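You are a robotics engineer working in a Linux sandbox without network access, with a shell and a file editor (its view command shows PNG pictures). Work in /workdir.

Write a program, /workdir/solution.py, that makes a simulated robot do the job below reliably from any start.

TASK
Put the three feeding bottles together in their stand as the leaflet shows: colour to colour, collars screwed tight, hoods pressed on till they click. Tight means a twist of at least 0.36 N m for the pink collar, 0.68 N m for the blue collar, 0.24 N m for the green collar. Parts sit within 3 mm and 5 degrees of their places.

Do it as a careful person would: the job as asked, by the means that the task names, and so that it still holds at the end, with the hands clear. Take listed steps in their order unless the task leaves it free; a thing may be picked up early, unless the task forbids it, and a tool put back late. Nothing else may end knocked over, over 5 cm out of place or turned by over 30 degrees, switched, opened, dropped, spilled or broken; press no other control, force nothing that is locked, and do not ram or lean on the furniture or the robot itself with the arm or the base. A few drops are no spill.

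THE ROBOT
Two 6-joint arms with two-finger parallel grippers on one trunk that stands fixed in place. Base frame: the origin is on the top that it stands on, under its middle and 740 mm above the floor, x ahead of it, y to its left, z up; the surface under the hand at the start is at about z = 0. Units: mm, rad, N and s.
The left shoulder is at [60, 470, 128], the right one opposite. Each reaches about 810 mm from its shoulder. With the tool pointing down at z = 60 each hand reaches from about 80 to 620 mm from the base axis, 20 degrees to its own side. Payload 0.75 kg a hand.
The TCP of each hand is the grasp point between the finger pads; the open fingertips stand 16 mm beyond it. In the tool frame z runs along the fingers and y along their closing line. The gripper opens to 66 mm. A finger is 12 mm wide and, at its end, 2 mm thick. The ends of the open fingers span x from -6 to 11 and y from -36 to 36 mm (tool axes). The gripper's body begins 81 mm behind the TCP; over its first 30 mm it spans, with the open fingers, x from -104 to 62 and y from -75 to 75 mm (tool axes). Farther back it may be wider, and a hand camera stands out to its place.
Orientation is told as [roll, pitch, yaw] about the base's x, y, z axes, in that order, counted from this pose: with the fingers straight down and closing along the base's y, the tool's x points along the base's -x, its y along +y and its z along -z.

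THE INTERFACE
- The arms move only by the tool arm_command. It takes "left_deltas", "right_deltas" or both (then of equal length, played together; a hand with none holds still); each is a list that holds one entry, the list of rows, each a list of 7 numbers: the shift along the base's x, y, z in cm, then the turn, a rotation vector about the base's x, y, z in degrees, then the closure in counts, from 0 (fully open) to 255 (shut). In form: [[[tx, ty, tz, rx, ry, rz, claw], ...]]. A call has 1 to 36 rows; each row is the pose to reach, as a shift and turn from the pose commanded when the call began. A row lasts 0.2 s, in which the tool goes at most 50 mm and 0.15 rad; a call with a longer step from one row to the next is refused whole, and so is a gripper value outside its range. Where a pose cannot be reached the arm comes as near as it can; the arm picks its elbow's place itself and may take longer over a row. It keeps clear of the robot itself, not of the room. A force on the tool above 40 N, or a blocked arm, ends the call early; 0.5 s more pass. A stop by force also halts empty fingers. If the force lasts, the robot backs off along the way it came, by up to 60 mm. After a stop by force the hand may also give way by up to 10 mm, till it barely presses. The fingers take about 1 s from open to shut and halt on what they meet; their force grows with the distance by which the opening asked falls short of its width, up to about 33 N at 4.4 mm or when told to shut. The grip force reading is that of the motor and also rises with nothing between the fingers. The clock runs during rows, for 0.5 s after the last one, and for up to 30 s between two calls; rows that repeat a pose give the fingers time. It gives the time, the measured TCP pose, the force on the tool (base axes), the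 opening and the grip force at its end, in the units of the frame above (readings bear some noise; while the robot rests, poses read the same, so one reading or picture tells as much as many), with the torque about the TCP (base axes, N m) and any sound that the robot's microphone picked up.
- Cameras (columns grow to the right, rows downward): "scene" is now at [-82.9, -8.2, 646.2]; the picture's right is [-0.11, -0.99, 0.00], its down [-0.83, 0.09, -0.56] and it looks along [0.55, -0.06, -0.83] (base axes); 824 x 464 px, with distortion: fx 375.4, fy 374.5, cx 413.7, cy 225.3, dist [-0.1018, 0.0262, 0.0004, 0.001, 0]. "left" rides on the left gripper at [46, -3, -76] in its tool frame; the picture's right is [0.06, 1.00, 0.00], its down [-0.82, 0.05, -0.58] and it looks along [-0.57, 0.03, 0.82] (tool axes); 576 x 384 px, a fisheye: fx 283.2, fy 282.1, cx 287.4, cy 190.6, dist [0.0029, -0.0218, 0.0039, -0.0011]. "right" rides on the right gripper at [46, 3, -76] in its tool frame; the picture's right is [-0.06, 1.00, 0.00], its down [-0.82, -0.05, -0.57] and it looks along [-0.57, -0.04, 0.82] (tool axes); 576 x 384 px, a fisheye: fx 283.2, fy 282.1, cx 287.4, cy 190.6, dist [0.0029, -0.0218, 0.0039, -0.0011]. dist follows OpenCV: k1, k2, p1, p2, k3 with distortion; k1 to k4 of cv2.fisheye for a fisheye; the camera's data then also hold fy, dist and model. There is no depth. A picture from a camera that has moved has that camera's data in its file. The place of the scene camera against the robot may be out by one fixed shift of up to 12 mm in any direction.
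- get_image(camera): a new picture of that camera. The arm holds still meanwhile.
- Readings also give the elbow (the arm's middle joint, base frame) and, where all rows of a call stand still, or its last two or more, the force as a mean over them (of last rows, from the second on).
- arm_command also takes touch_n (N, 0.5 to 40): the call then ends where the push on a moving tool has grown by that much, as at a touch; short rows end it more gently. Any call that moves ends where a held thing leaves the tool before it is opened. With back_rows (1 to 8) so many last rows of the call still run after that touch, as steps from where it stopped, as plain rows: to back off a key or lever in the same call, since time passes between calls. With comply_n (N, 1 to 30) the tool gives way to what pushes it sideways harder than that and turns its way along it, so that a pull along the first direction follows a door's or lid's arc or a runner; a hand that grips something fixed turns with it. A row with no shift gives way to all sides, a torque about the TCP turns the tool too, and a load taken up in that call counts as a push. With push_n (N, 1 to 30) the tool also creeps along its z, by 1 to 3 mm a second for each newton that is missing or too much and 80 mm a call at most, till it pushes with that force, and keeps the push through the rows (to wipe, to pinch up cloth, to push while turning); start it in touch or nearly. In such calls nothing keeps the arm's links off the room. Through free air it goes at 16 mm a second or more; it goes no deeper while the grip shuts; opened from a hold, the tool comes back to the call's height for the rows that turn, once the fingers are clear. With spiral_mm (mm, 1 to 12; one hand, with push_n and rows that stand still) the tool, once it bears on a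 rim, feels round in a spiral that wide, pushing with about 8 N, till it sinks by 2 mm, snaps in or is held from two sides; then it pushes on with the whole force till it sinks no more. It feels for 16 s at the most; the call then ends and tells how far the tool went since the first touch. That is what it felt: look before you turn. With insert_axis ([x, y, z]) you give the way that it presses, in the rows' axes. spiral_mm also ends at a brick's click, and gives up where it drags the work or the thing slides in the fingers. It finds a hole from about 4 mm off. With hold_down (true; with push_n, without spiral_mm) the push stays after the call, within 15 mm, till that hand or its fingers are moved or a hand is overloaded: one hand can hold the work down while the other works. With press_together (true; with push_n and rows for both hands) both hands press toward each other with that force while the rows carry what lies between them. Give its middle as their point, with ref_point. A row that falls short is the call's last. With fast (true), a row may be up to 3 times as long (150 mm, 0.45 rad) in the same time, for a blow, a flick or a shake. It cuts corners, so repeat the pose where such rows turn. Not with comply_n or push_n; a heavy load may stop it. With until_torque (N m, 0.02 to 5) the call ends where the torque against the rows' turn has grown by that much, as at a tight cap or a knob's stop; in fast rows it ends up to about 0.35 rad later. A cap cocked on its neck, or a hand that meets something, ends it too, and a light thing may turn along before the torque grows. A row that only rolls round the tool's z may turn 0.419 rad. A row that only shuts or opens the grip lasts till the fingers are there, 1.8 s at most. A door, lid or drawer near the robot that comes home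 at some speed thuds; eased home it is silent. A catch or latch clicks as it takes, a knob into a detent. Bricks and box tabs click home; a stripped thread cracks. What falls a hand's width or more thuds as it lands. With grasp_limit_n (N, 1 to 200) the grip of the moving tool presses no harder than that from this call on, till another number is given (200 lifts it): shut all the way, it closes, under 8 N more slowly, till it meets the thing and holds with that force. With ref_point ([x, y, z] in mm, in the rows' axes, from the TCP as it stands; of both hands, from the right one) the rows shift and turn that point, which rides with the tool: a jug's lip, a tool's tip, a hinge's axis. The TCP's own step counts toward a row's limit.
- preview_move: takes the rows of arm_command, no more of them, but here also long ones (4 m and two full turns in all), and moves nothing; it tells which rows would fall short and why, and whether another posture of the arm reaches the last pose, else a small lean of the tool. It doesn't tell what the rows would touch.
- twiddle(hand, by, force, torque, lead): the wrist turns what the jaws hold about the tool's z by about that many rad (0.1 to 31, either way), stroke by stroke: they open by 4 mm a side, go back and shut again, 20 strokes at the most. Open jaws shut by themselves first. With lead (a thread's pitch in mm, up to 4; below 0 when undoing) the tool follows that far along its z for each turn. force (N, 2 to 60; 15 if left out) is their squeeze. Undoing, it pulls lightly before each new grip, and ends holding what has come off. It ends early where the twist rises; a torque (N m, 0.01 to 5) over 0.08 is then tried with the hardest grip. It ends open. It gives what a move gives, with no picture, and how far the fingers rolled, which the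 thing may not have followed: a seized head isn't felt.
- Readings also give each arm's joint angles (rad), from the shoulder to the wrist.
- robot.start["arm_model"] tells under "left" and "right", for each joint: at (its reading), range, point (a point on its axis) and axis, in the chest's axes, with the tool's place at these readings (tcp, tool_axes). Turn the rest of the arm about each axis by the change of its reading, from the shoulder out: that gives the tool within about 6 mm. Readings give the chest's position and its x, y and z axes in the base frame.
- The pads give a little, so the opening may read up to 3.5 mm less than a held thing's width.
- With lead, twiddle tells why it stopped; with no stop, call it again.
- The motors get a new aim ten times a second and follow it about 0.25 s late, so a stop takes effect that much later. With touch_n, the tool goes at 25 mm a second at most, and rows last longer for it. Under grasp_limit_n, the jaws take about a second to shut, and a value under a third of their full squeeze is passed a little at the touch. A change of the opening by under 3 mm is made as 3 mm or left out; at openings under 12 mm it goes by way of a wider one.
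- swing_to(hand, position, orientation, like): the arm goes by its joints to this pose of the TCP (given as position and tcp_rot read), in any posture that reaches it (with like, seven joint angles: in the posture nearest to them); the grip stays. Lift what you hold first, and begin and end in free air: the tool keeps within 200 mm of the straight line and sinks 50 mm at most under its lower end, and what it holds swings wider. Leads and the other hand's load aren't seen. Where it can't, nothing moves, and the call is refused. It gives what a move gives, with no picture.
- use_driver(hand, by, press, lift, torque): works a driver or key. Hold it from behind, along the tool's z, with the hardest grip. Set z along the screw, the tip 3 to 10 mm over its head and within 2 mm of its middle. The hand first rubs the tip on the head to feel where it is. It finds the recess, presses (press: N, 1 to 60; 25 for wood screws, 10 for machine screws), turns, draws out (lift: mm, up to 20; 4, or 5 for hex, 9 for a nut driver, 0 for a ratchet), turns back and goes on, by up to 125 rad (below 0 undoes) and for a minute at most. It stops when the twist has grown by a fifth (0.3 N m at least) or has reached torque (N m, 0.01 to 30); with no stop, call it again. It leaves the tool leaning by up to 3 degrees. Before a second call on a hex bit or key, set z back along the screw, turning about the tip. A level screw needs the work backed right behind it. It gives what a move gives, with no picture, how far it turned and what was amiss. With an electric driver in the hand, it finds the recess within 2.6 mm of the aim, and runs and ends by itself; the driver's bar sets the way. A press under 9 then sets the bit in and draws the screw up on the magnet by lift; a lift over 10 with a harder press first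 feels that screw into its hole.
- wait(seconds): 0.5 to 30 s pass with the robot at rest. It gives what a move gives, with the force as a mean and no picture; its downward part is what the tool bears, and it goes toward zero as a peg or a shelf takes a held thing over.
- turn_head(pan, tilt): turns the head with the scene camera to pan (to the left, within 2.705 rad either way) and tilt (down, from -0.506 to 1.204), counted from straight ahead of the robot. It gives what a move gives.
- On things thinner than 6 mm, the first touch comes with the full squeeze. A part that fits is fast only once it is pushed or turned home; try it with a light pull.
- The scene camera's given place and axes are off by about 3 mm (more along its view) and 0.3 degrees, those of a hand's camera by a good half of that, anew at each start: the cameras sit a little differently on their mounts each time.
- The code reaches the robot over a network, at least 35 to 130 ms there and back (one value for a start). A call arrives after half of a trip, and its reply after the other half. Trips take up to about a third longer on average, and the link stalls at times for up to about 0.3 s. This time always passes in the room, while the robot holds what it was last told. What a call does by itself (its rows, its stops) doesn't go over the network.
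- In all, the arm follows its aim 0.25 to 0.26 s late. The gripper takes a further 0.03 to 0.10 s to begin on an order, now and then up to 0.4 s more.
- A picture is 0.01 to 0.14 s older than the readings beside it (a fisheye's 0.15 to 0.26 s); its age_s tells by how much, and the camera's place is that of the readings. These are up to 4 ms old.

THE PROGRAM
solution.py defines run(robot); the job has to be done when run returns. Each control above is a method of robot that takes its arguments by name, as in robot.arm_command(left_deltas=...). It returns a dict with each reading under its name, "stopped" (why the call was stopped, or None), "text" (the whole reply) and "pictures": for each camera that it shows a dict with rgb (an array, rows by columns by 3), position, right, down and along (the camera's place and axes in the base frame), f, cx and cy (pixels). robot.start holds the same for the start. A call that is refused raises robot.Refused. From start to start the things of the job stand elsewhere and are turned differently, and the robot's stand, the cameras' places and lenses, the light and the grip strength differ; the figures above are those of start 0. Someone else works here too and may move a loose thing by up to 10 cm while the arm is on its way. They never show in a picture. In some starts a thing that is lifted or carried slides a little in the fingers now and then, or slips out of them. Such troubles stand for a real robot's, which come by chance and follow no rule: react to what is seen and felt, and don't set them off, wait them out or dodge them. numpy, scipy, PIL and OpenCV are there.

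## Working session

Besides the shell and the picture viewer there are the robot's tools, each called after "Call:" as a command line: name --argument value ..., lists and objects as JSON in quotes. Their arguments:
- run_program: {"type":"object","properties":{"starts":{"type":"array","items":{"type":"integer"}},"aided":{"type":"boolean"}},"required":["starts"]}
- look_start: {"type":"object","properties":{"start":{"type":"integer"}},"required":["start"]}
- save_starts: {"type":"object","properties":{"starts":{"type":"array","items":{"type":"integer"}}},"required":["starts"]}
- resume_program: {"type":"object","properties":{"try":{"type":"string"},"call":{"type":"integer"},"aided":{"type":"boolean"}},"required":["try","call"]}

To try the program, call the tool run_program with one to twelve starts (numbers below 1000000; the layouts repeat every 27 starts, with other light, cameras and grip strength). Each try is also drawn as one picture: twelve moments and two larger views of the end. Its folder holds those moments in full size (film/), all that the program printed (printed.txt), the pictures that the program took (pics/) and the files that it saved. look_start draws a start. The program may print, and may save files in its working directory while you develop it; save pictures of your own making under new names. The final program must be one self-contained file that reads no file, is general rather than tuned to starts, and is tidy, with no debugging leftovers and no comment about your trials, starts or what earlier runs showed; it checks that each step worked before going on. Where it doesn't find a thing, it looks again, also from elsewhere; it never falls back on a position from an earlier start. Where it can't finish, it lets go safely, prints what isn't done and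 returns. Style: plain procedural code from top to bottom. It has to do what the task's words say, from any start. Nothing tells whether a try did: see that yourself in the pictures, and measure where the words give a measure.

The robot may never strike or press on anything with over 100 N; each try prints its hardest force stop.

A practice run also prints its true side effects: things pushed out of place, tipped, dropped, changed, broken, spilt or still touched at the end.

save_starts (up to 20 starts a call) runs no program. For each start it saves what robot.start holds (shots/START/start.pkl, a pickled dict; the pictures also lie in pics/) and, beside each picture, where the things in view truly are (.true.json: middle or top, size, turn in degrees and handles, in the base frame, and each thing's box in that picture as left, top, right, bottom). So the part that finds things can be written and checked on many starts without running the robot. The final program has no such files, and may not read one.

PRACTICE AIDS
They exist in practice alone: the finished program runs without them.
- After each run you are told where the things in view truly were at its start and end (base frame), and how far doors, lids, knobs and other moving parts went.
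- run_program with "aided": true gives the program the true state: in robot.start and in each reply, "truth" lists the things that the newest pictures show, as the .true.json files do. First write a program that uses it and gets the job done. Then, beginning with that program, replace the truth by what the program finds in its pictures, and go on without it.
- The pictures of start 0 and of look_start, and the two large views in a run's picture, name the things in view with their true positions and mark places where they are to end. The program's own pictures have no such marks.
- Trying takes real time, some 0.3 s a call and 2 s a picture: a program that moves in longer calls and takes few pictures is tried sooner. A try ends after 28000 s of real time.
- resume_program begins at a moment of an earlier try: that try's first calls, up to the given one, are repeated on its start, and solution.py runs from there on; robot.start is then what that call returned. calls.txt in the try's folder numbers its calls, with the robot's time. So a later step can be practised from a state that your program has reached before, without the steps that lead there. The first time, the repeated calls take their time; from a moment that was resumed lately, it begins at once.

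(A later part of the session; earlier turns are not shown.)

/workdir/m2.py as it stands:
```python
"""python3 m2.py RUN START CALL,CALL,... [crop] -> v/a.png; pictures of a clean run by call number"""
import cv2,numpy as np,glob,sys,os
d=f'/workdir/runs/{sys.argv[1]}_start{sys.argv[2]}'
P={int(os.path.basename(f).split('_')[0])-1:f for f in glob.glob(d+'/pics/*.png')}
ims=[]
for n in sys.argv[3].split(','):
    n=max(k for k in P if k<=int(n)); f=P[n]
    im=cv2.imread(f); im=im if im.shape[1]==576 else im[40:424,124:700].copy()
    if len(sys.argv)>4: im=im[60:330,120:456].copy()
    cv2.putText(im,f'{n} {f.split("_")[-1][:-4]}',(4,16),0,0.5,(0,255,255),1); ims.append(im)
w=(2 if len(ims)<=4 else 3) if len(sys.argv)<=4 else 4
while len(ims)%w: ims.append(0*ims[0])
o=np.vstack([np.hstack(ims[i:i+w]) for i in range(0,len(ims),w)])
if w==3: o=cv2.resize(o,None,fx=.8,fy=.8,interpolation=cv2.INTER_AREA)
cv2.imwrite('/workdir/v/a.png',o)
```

View /workdir/v/a.png

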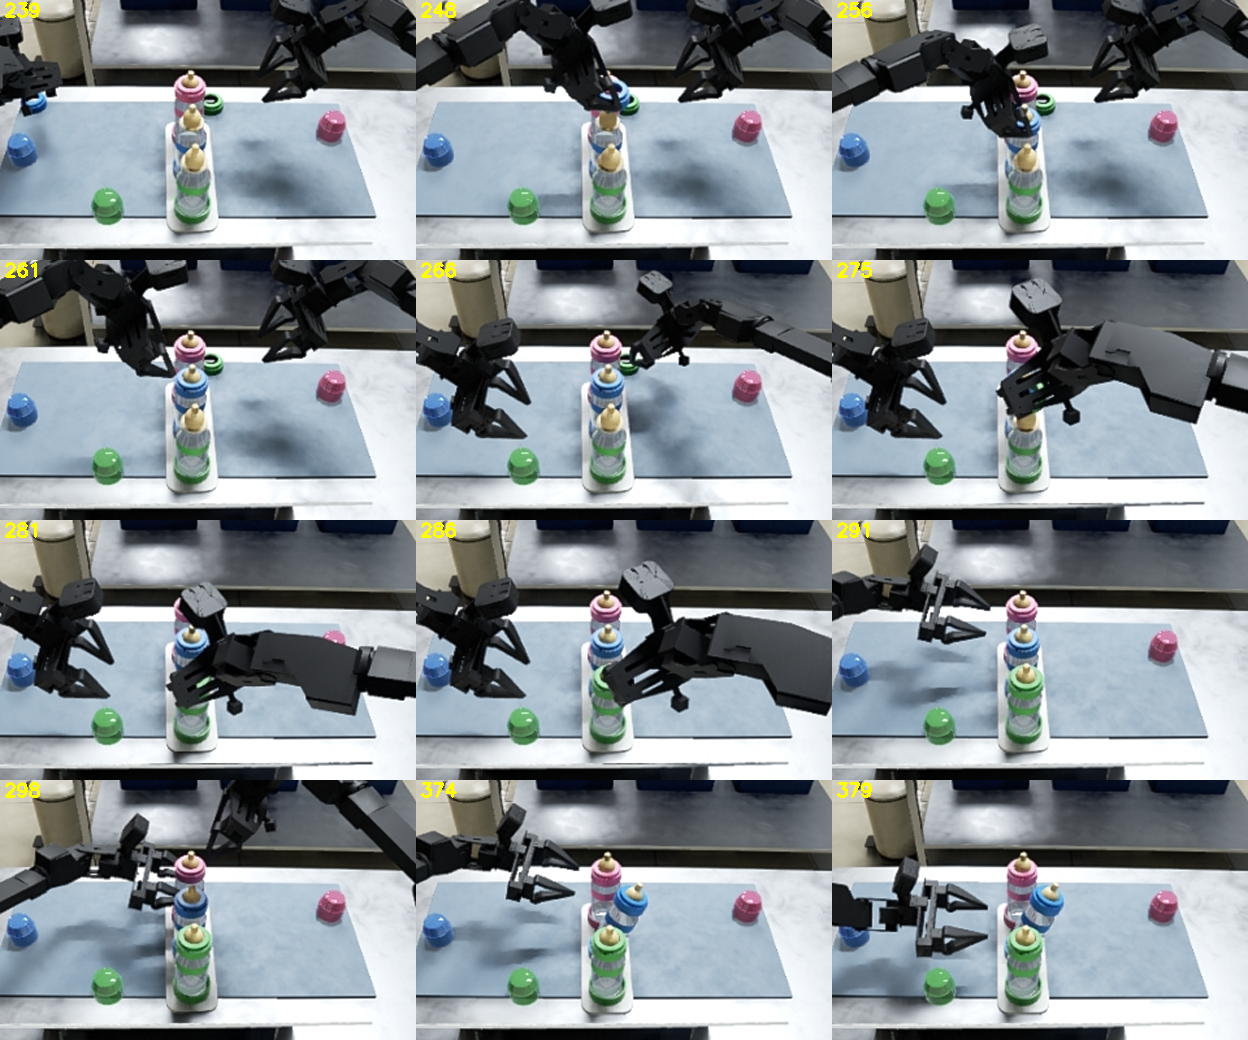

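```bash
cd /workdir && sed -n 172,325p src/p3*.py; sed -n 74,84p src/p4*.py; sed -n 98,120p src/p4*.py; sed -n 180,215p src/p4*.py; sed -n 350,392p src/p3*.py
```

```text
    return lit * np.prod([np.clip((v / top - none) / (full - none), 0, 1) for v, none, full in tests], 0)


def clear_depths(view):
    """For each pixel: how far the camera sees there before an arm is in the way."""
    discs = []
    for hand in HANDS:
        centres, radii = arm_balls(hand, joints_now(hand), opening_now(hand))
        if hand == view["camera"]:
            centres, radii = centres[:ON_FINGERS], radii[:ON_FINGERS]
        distances = np.linalg.norm(centres - view["place"], axis=1)
        sizes = 1.25 * view["focal"][0] * (radii + 2) / distances + 8
        discs += zip(distances - radii - 12, sizes, *np.clip(project(view, centres), -5000, 5000).T)
    depths = np.full(view["rgb"].shape[:2], FAR, np.float32)
    for depth, size, column, row in sorted(discs, reverse=True):
        cv2.circle(depths, (int(column), int(row)), int(size), float(depth), -1)
    if view["fisheye"]:
        rows, columns = np.indices(depths.shape)
        depths[np.hypot(columns - view["centre"][0], rows - view["centre"][1]) > 230] = 0
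    depths[view["rgb"].max(2) >= 48] = FAR
    depths[[0, -1]], depths[:, [0, -1]] = 0, 0
    return cv2.erode(depths, np.ones((7, 7), np.uint8))


def take_view(robot, camera):
    """A new picture, with the place from which it was taken."""
    picture = robot.get_image(camera=camera)["pictures"][camera]
    view = {"camera": camera, "rgb": cv2.GaussianBlur(np.ascontiguousarray(picture["rgb"]), (0, 0), 0.7),
            "told": told_pose(picture), "fisheye": picture["model"] == "fisheye", "dist": picture["dist"],
            "focal": np.array([picture["f"], picture["fy"]]), "centre": np.array([picture["cx"], picture["cy"]]),
            "play": 0.01, "shift": np.zeros(3)}
    if camera in HANDS:
        axes = view["told"][1] @ MOUNT[camera][1].T
        view["joints"] = joints_at(camera, view["told"][0] - axes @ MOUNT[camera][0], axes)
    view["place"], view["axes"] = camera_pose(view, ERRORS)
    view["clear_to"] = clear_depths(view)
    return view


# ---------------------------------------------------------------- fitting shapes to pictures

# Edges are sought mainly in the hue, which shading and shadows leave alone.
CONTRAST = np.array([[0.1, 1, 0.58], [0.1, -1, 0.58], [0.1, 0, -1.16]], np.float32)


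def seen_outline(view, thing):
    """The part of a thing's outline that a picture can show, and how much of the whole that is."""
    frame = frame_of(thing["axis"])
    eye = (view["place"] - middle_of(thing)) @ frame
    distance = max(np.linalg.norm(eye), 45)
    frame = frame @ about(2, np.arctan2(eye[1], eye[0]))
    points, across, coloured = outline(
        thing["kind"], round(np.degrees(np.arcsin(eye[2] / distance)) / 3), round(12 * np.log(distance)))
    points, across = points @ frame.T @ thing.get("squash", LEVEL) + thing["foot"], across @ frame.T
    pixels, beside = project(view, np.stack([points, points + 0.1 * across]))
    spots = np.clip(np.round(pixels), 0, np.array(view["clear_to"].shape[::-1]) - 1).astype(int)
    keep = view["clear_to"][spots[:, 1], spots[:, 0]] > np.linalg.norm(points - view["place"], axis=1)
    others = [t for t in THINGS if t is not thing] if keep.any() else []
    if others:
        rays, sight = unit(view["place"] - points), unit(view["place"] - middle_of(thing))
        offsets = np.array([middle_of(t) for t in others]) - middle_of(thing)
        depths = offsets @ sight
        misses = np.linalg.norm(offsets - depths[:, None] * sight, axis=1)
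        for other, depth, miss in zip(others, depths, misses):
            half, alike = 20 + HEIGHT[other["kind"]] / 2, other["colour"] == thing["colour"]
            if miss < half + 20 + HEIGHT[thing["kind"]] / 2 and depth < distance and (alike or depth > -2 * half):
                steps = np.sum((middle_of(other) - points) * rays, 1)[:, None] + np.arange(-half, half, 2.5)
                local = (points[:, None] + steps[..., None] * rays[:, None] - other["foot"]) @ frame_of(other["axis"])
                keep &= ~(inside(other["kind"], local) & ((steps > 1) | (alike and other["kind"] != "bottle"))).any(1)
    return {"points": points[keep], "across": across[keep], "coloured": coloured[keep], "pixels": pixels[keep],
            "normals": unit(beside - pixels)[keep], "scale": 10 * np.linalg.norm(beside - pixels, axis=1)[keep],
            "share": np.sum(keep & coloured) / max(coloured.sum(), 25)}


def find_edges(view, thing, line, reach):
    """For each outline point: how far outward the picture's edge lies (px), and how clear it is."""
    reach = np.clip(reach * np.median(line["scale"]), 1.8, 22)
    t = np.arange(-reach - 2.5, reach + 2.6, 0.5)
    rgb = sample(view["rgb"], line["pixels"][:, None] + t[:, None] * line["normals"][:, None])
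    share = np.maximum(colour_share(view, rgb, thing["colour"]), np.clip((rgb.min(2) - 215) / 50, 0, 0.45))
    change = (rgb[:, 5:-3] - rgb[:, 3:-5]) @ CONTRAST
    change[~line["coloured"], :, 0] *= 4
    slope = np.linalg.norm(change, axis=2)
    drop = np.where(line["coloured"][:, None], np.clip(share[:, :-8] - share[:, 8:], 0, 1), 0.35)
    if "squash" in thing:       # a gripped teat is seen against other teats, and its own shade
        drop = np.maximum(drop, 0.4 * share[:, :-8])
    t = t[4:-4]
    peak = (slope[:, 1:-1] >= slope[:, :-2]) & (slope[:, 1:-1] > slope[:, 2:])
    merit = peak * (drop * np.sqrt(np.minimum(slope, 30)) * np.exp(-0.5 * (t / reach) ** 2))[:, 1:-1]
    i, j = np.arange(len(slope)), merit.argmax(1) + 1
    a, b, c = slope[i, j - 1], slope[i, j], slope[i, j + 1]
    clarity = drop[i, j] * np.minimum(b / 6, 1) * (merit.max(1) > 0)
    offsets = t[j] + 0.25 * (a - c) / np.minimum(a - 2 * b + c, -1e-6)
    return np.where(clarity > 0.15, offsets, 0), np.where(clarity > 0.15, np.minimum(1.5 * clarity, 1), 0)


def support(things, views):
    """Which share of the things' visible outline the pictures bear out, and how many outlines' worth they show."""
    scores, weights = [0.0], [1e-9]
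    for view in views:
        for thing in things:
            line = seen_outline(view, thing)
            if line["share"] > 0.12:
                offsets, clarity = find_edges(view, thing, line, 2)
                found = (clarity > 0) & (np.abs(offsets) < 0.7 + 0.7 * line["scale"])
                glass = ~line["coloured"]
                score = found[~glass].mean()
                scores.append(score * (0.7 + 0.4 * found[glass].mean()) if glass.any() else score)
                weights.append(line["share"] * np.clip(np.median(line["scale"]), 0.3, 1))
    return np.average(scores, weights=weights), sum(weights)


def best_shift(view, things, reach):
    """The shift in the picture (px) that lays the things' outlines best on their colours, and how well."""
    steps = np.linspace(-reach, reach, 2 * min(int(reach / 1.5), 24) + 1)
    shifts = np.column_stack(combinations(steps, steps))[:, None]
    total, count = np.zeros(len(shifts)), 0
    for thing in things:
        line = seen_outline(view, thing)
        chosen = np.flatnonzero(line["coloured"])[::max(1, line["coloured"].sum() // 40)]
        if len(chosen) > 8:
            if thing["colour"] not in view:
                view[thing["colour"]] = (255 * colour_share(view, view["rgb"], thing["colour"])).astype(np.uint8)
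            pixels, off = line["pixels"][chosen] + shifts, line["normals"][chosen] * (1.5 + reach / 24)
            total += (sample(view[thing["colour"]], pixels - off) - sample(view[thing["colour"]], pixels + off)).sum(1)
            count += 255 * len(chosen)
    best = np.argmax(total * np.exp(-0.15 * np.sum(shifts[:, 0] ** 2, 1) / reach ** 2))
    return shifts[best, 0], total[best] / max(count, 1)


def move_things(things, shift, rotation=np.eye(3), pivot=np.zeros(3)):
    for thing in things:
        thing["foot"] = pivot + rotation @ (thing["foot"] - pivot) + shift
        thing["axis"] = rotation @ thing["axis"]


def slide_to_colours(view, things, reach):
    """Slides things level, by up to reach (mm), to where a picture shows their colours."""
    middle = np.mean([t["foot"] + t["axis"] * colour_height(t["kind"]) for t in things], 0)
    shift, merit = best_shift(view, things, reach * view["focal"][0] / np.linalg.norm(middle - view["place"]))
    point = point_at(view, project(view, middle) + shift, middle[2])
    if point is None:
        return 0.0
    move_things(things, point - middle)
    return merit


def colour_height(kind):
    return np.mean(BAND) if kind == "bottle" else 0.45 * HEIGHT[kind]


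def camera_slopes(view):
    """How the world seems to shift and turn in a picture with each of the errors."""
    if "slopes" not in view:
        values = np.concatenate(values)
        values = values[(values.min(1) > 60) & (values.max(1) < 245)]
        if len(values) > 30:
            GAINS[camera] = (np.array([0.9, 1, 1.1]) / np.median(values / values[:, 1:2], 0)).astype(np.float32)


def missing():
    """Kind and colour of all that isn't known at present."""
    wanted = [(kind, colour) for kind in ("ring", "bottle", "collar", "hood") for colour in COLOURS]
    wanted += [("teat", "latex")] * 3
    for thing in THINGS:

def loose_blobs(view, colour):
    """Size (mm2) and centre pixel of each patch of a colour over the table that no known thing explains."""
    mask = ((colour_share(view, view["rgb"], colour) > 0.65) & (view["clear_to"] == FAR)).astype(np.uint8)
    blank_sheet(mask, view, *ROOM["leaflet"])
    if colour == "latex":
        blank_sheet(mask, view, np.array([TABLE[1, 0] + 130, 0, 0]), about(1, np.pi / 2), np.array([0, 900, 150]))
    for thing in THINGS:
        if thing["colour"] == colour and (middle_of(thing) - view["place"]) @ view["axes"][:, 2] > 0:
            hull = cv2.convexHull(np.round(project(view, hull_points(thing))).astype(np.int32))
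            cv2.fillConvexPoly(mask, hull, 0)
            cv2.polylines(mask, [hull], True, 0, 6)
    _, _, stats, pixels = cv2.connectedComponentsWithStats(mask)
    blobs = []
    for area, pixel in zip(stats[1:, 4], pixels[1:]):
        point = point_at(view, pixel, 45) if area > 25 else None
        if point is not None and np.all((point[:2] > TABLE[0] - 40) & (point[:2] < TABLE[1] + 70)):
            size = area * (np.linalg.norm(point - view["place"]) / view["focal"][0]) ** 2
            if 200 < size < 12000:
                blobs.append((size, pixel))
    return blobs


    return best


def search(views, fallen=False):
    """Adds to THINGS whatever of the missing things these pictures show."""
    for colour in COLOURS + ("latex",):
        tried = []
        for enough in (0.72, 0.6, 0.5):
            for view in views:
                fresh = True
                while fresh and any(c == colour for _, c in missing()):
                    fresh = False
                    for _, pixel in sorted(loose_blobs(view, colour), key=lambda b: -b[0]):
                        known = [t for t in tried if t[0] is view and np.linalg.norm(t[1] - pixel) < 3]
                        score, thing = known[0][2] if known else explain_blob(view, pixel, colour, views, fallen)
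                        tried.append((view, pixel, (score, thing)))
                        if score > enough and (thing["kind"], colour) in missing() and not clashes(thing):
                            THINGS.append(thing)
                            fresh = True
                            break


def rest_body(thing):
    """A thing as a body for fitting; one that stands flat is put straight and kept so."""
    flat = lean_of(thing["axis"]) < 4 and abs(on_mat(thing["foot"])) > 6
    if thing["kind"] == "ring" or (flat and abs(thing["foot"][2] - floor_at(thing["foot"])) < 6):
        height = PLATE_TOP if thing["kind"] == "ring" else floor_at(thing["foot"])
        thing["foot"] = np.append(middle_of(thing)[:2], height)
        thing["axis"] = UP
        return [thing], [8, 8, 0.4, 0.4, 0.4, 0.4], LEVEL
    return [thing], [8, 8, 3, 6, 6, 6], LEVEL


def aim_cameras(views):
    """A first estimate of the arms' errors, from where the hands' pictures show the things' colours."""
    for reach in (45, 14):


def adjust(bodies, views, reaches, calibrate=False):
    """Fits rigid bodies to the edges in the pictures, and with them the arms' errors or else the cameras' play.

    A body is its things, the spread of its shift (mm) and turn (degrees), and the axes of that spread.
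    """
    first = 6 * len(bodies)
    spread = np.concatenate([np.array(body[1]) * np.repeat([1, np.pi / 180], 3) for body in bodies]
                            + [ERROR_SPREAD if calibrate else np.repeat([view["play"] for view in views], 3)])
    so_far = np.append(np.zeros(first), ERRORS if calibrate else [view["shift"] for view in views])
    for reach in reaches:
        terms = []
        pivots = [np.mean([t["foot"] + t["axis"] * min(colour_height(t["kind"]), 40) for t in b[0]], 0) for b in bodies]
        for i, (things, _, axes) in enumerate(bodies):
            for (k, view), thing in product(enumerate(views), things):
                line = seen_outline(view, thing)
                if line["share"] < 0.1:
                    continue
                offsets, clarity = find_edges(view, thing, line, reach)
                if clarity[line["coloured"]].mean() < 0.2:
                    continue
                push = line["across"] * line["scale"][:, None]
                rows = np.zeros((len(push), len(spread)))
                rows[:, 6 * i:6 * i + 6] = np.hstack([push @ axes, np.cross(line["points"] - pivots[i], push) @ axes])
                if calibrate:
                    rows[:, first:] = np.hstack([push, np.cross(line["points"], push)]) @ camera_slopes(view)
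                else:
                    rows[:, first + 3 * k:first + 3 * k + 3] = -push
                noise = 0.35 + 0.2 * line["scale"]
                terms.append((rows, offsets, clarity ** 2 / noise ** 2 * min(1, 20 / len(push)), noise * (0.7 + reach / 3)))
        if not terms:
            return
        step = robust_step(*map(np.concatenate, zip(*terms)), spread, so_far)
        so_far += step
        for i, (things, _, axes) in enumerate(bodies):
            move_things(things, axes @ step[6 * i:6 * i + 3], turn(axes @ step[6 * i + 3:6 * i + 6]), pivots[i])
        if calibrate:
            correct_cameras(step[first:], views)
        else:
            for view, shift in zip(views, step[first:].reshape(-1, 3)):
                view.update(place=view["place"] + shift, shift=view["shift"] + shift)
```

```bash
cd /workdir && export OMP_NUM_THREADS=1 && (nohup python3 replay.py runs/027_start405 runs/027_start416 runs/027_start421 runs/027_start428 > /tmp/dump.log 2>&1 &) ; python3 m2.py 028 552 290,297,299,373,375,378,380,589,595 && ls runs/028_start552/pics | grep png | awk -F_ '$1>=286 && $1<=392' | tr '\n' ' '; ls runs/024_*/cases.pkl runs/022_*/cases.pkl
```

```text
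286_right.png 287_scene.png 288_left.png 291_left.png 292_scene.png 293_right.png 298_right.png 299_scene.png 300_left.png 374_left.png 375_scene.png 376_right.png 379_left.png 380_scene.png 381_right.png 388_left.png 389_scene.png 390_right.png runs/022_start10/cases.pkl
runs/022_start11/cases.pkl
runs/022_start43/cases.pkl
runs/022_start44/cases.pkl
runs/022_start45/cases.pkl
runs/022_start46/cases.pkl
runs/022_start47/cases.pkl
runs/022_start48/cases.pkl
runs/022_start49/cases.pkl
runs/022_start50/cases.pkl
runs/022_start51/cases.pkl
runs/022_start52/cases.pkl
runs/024_start54/cases.pkl
runs/024_start58/cases.pkl
runs/024_start59/cases.pkl
runs/024_start62/cases.pkl
runs/024_start65/cases.pkl
runs/024_start66/cases.pkl
runs/024_start67/cases.pkl
runs/024_start68/cases.pkl
runs/024_start69/cases.pkl
runs/024_start77/cases.pkl
runs/024_start79/cases.pkl
runs/024_start80/cases.pkl
```

View /workdir/v/a.png

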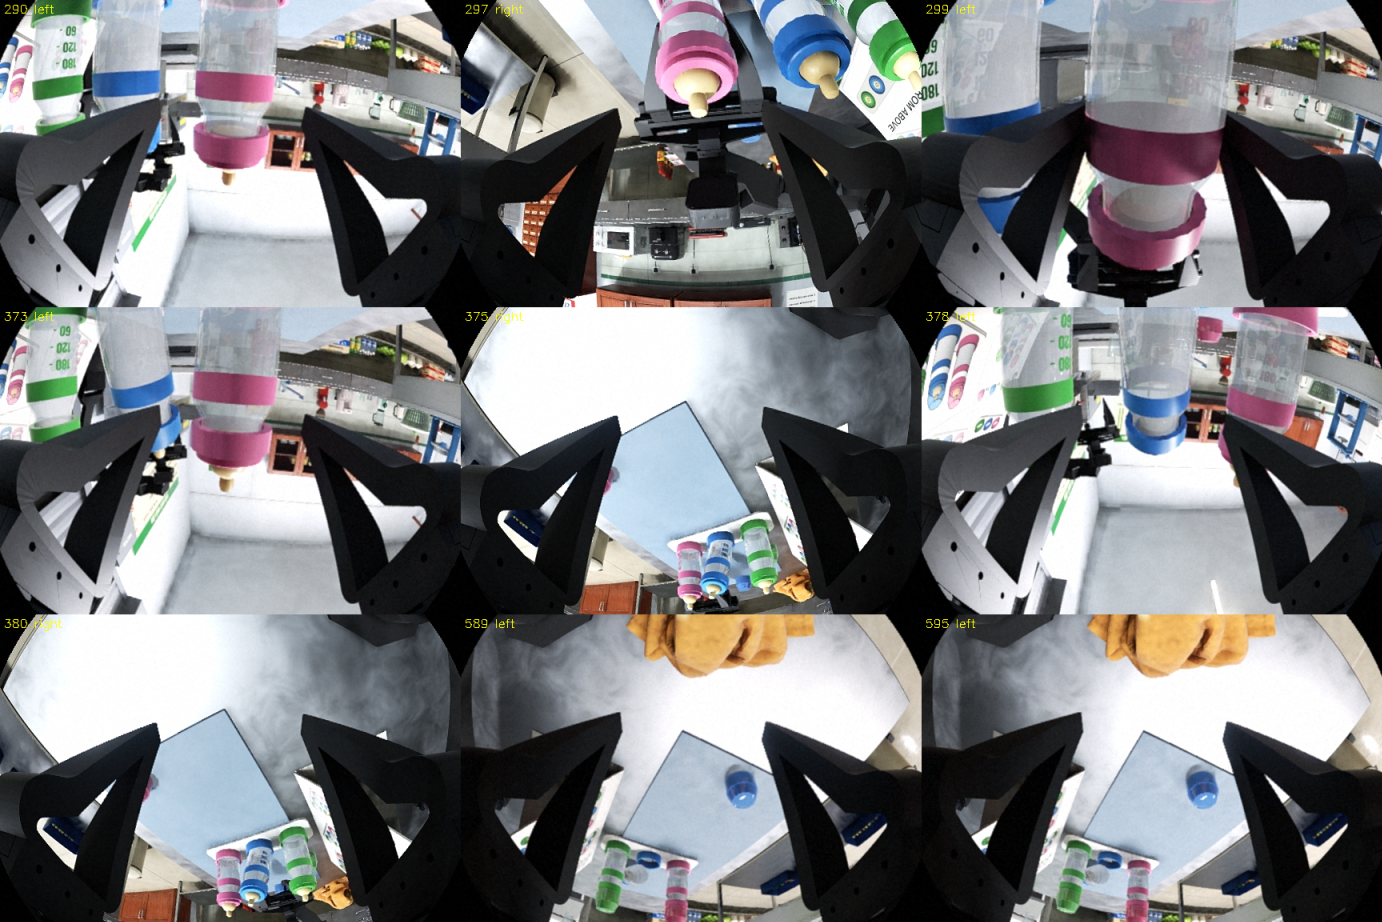

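```bash
cd /workdir; cmp solution.py src_028/solution_clean.txt && echo same; ls runs | tail -20; cat /tmp/dump.log | tail -5; ps aux | grep -c replay; ls runs/028_start552 runs/028_start552/film; cat runs/028_start552/printed.txt
```

```text
same
027_start418
027_start421
027_start425
027_start426
027_start427
027_start428
027_start429
027_start431
028_start541
028_start543
028_start544
028_start546
028_start548
028_start550
028_start552
028_start554
028_start556
028_start558
028_start561
028_start565
2
runs/028_start552:
calls.txt
film
film.png
pics
printed.txt
solution.py

runs/028_start552/film:
00_0s.png
01_176s.png
02_456s.png
03_614s.png
04_726s.png
05_789s.png
06_863s.png
07_895s.png
08_966s.png
09_1035s.png
10_1143s.png
11_1252s.png
Setback: the left hand didn't get hold of the bottle
Setback: the left hand didn't get hold of the bottle
Setback: the left hand didn't get hold of the bottle
Setback: the left hand didn't get hold of the bottle
Setback: the left hand didn't get hold of the bottle
Setback: the left hand didn't get hold of the bottle
Setback: the left hand didn't get hold of the bottle
Setback: the blue collar has gone from its seat
Setback: the latex teat has gone from its seat
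Setback: the blue bottle has gone from its seat
Setback: the latex teat isn't where it was
Setback: the latex teat isn't where it was
Setback: the latex teat isn't where it was
Setback: the latex teat isn't where it was
Setback: the latex teat isn't where it was
Setback: the latex teat isn't where it was
Setback: the latex teat isn't where it was
Setback: the latex teat isn't where it was
Not done: the teat of the blue bottle isn't in place
Not done: the collar of the blue bottle isn't in place
Not done: the hood of the blue bottle isn't in place
```

```bash
cd /workdir; wc -l src/*; sed -n 300,380p runs/028_start552/calls.txt | cut -c1-260
```

```text
   178 src/p1_geom.py
   218 src/p2_motion.py
   391 src/p3_see.py
   241 src/p4_find.py
   431 src/p5_plan.py
   678 src/p6_skills.py
   224 src/p7_job.py
  2361 total
300 386.5 s arm_command
301 390.2 s arm_command
302 391.6 s arm_command
303 392.5 s arm_command
304 396.1 s arm_command
305 399.7 s arm_command
306 400.9 s arm_command
307 401.9 s arm_command
308 405.4 s arm_command
309 409.1 s arm_command
310 410.7 s arm_command
311 411.7 s arm_command
312 416.5 s arm_command
313 420.1 s arm_command
314 421.3 s arm_command
315 422.3 s arm_command
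316 425.8 s arm_command
317 429.4 s arm_command
318 430.6 s arm_command
319 431.6 s arm_command
320 436.0 s arm_command
321 439.6 s arm_command
322 440.9 s arm_command
323 442.0 s arm_command
324 448.9 s arm_command
325 450.0 s arm_command
326 451.0 s arm_command
327 452.0 s arm_command
328 456.0 s arm_command
329 456.8 s swing_to
330 458.5 s arm_command
331 459.5 s arm_command
332 460.4 s arm_command
333 461.4 s arm_command
334 462.4 s arm_command
335 465.7 s arm_command
336 469.3 s arm_command
337 471.0 s arm_command
338 472.1 s arm_command
339 476.9 s arm_command
340 478.1 s arm_command
341 479.1 s arm_command
342 480.1 s arm_command
343 481.1 s arm_command
344 482.1 s arm_command
345 483.8 s arm_command
346 484.8 s arm_command
347 486.8 s arm_command
348 488.0 s arm_command
349 490.0 s arm_command
350 490.8 s swing_to
351 494.4 s arm_command
352 494.5 s get_image
353 494.6 s get_image
354 494.7 s get_image
355 496.6 s swing_to
356 498.6 s arm_command
357 498.7 s get_image
358 498.8 s get_image
359 498.9 s get_image
360 501.5 s arm_command
361 503.3 s arm_command
362 504.3 s arm_command
363 505.6 s arm_command
364 507.7 s arm_command
365 509.3 s arm_command
366 509.4 s get_image
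367 509.5 s get_image
368 509.6 s get_image
369 512.0 s arm_command
370 513.8 s arm_command
371 514.7 s arm_command
372 516.1 s arm_command
373 518.1 s arm_command
374 519.7 s arm_command
375 519.8 s get_image
376 519.9 s get_image
377 520.0 s get_image
378 522.5 s arm_command
379 524.3 s arm_command
380 525.2 s arm_command
```

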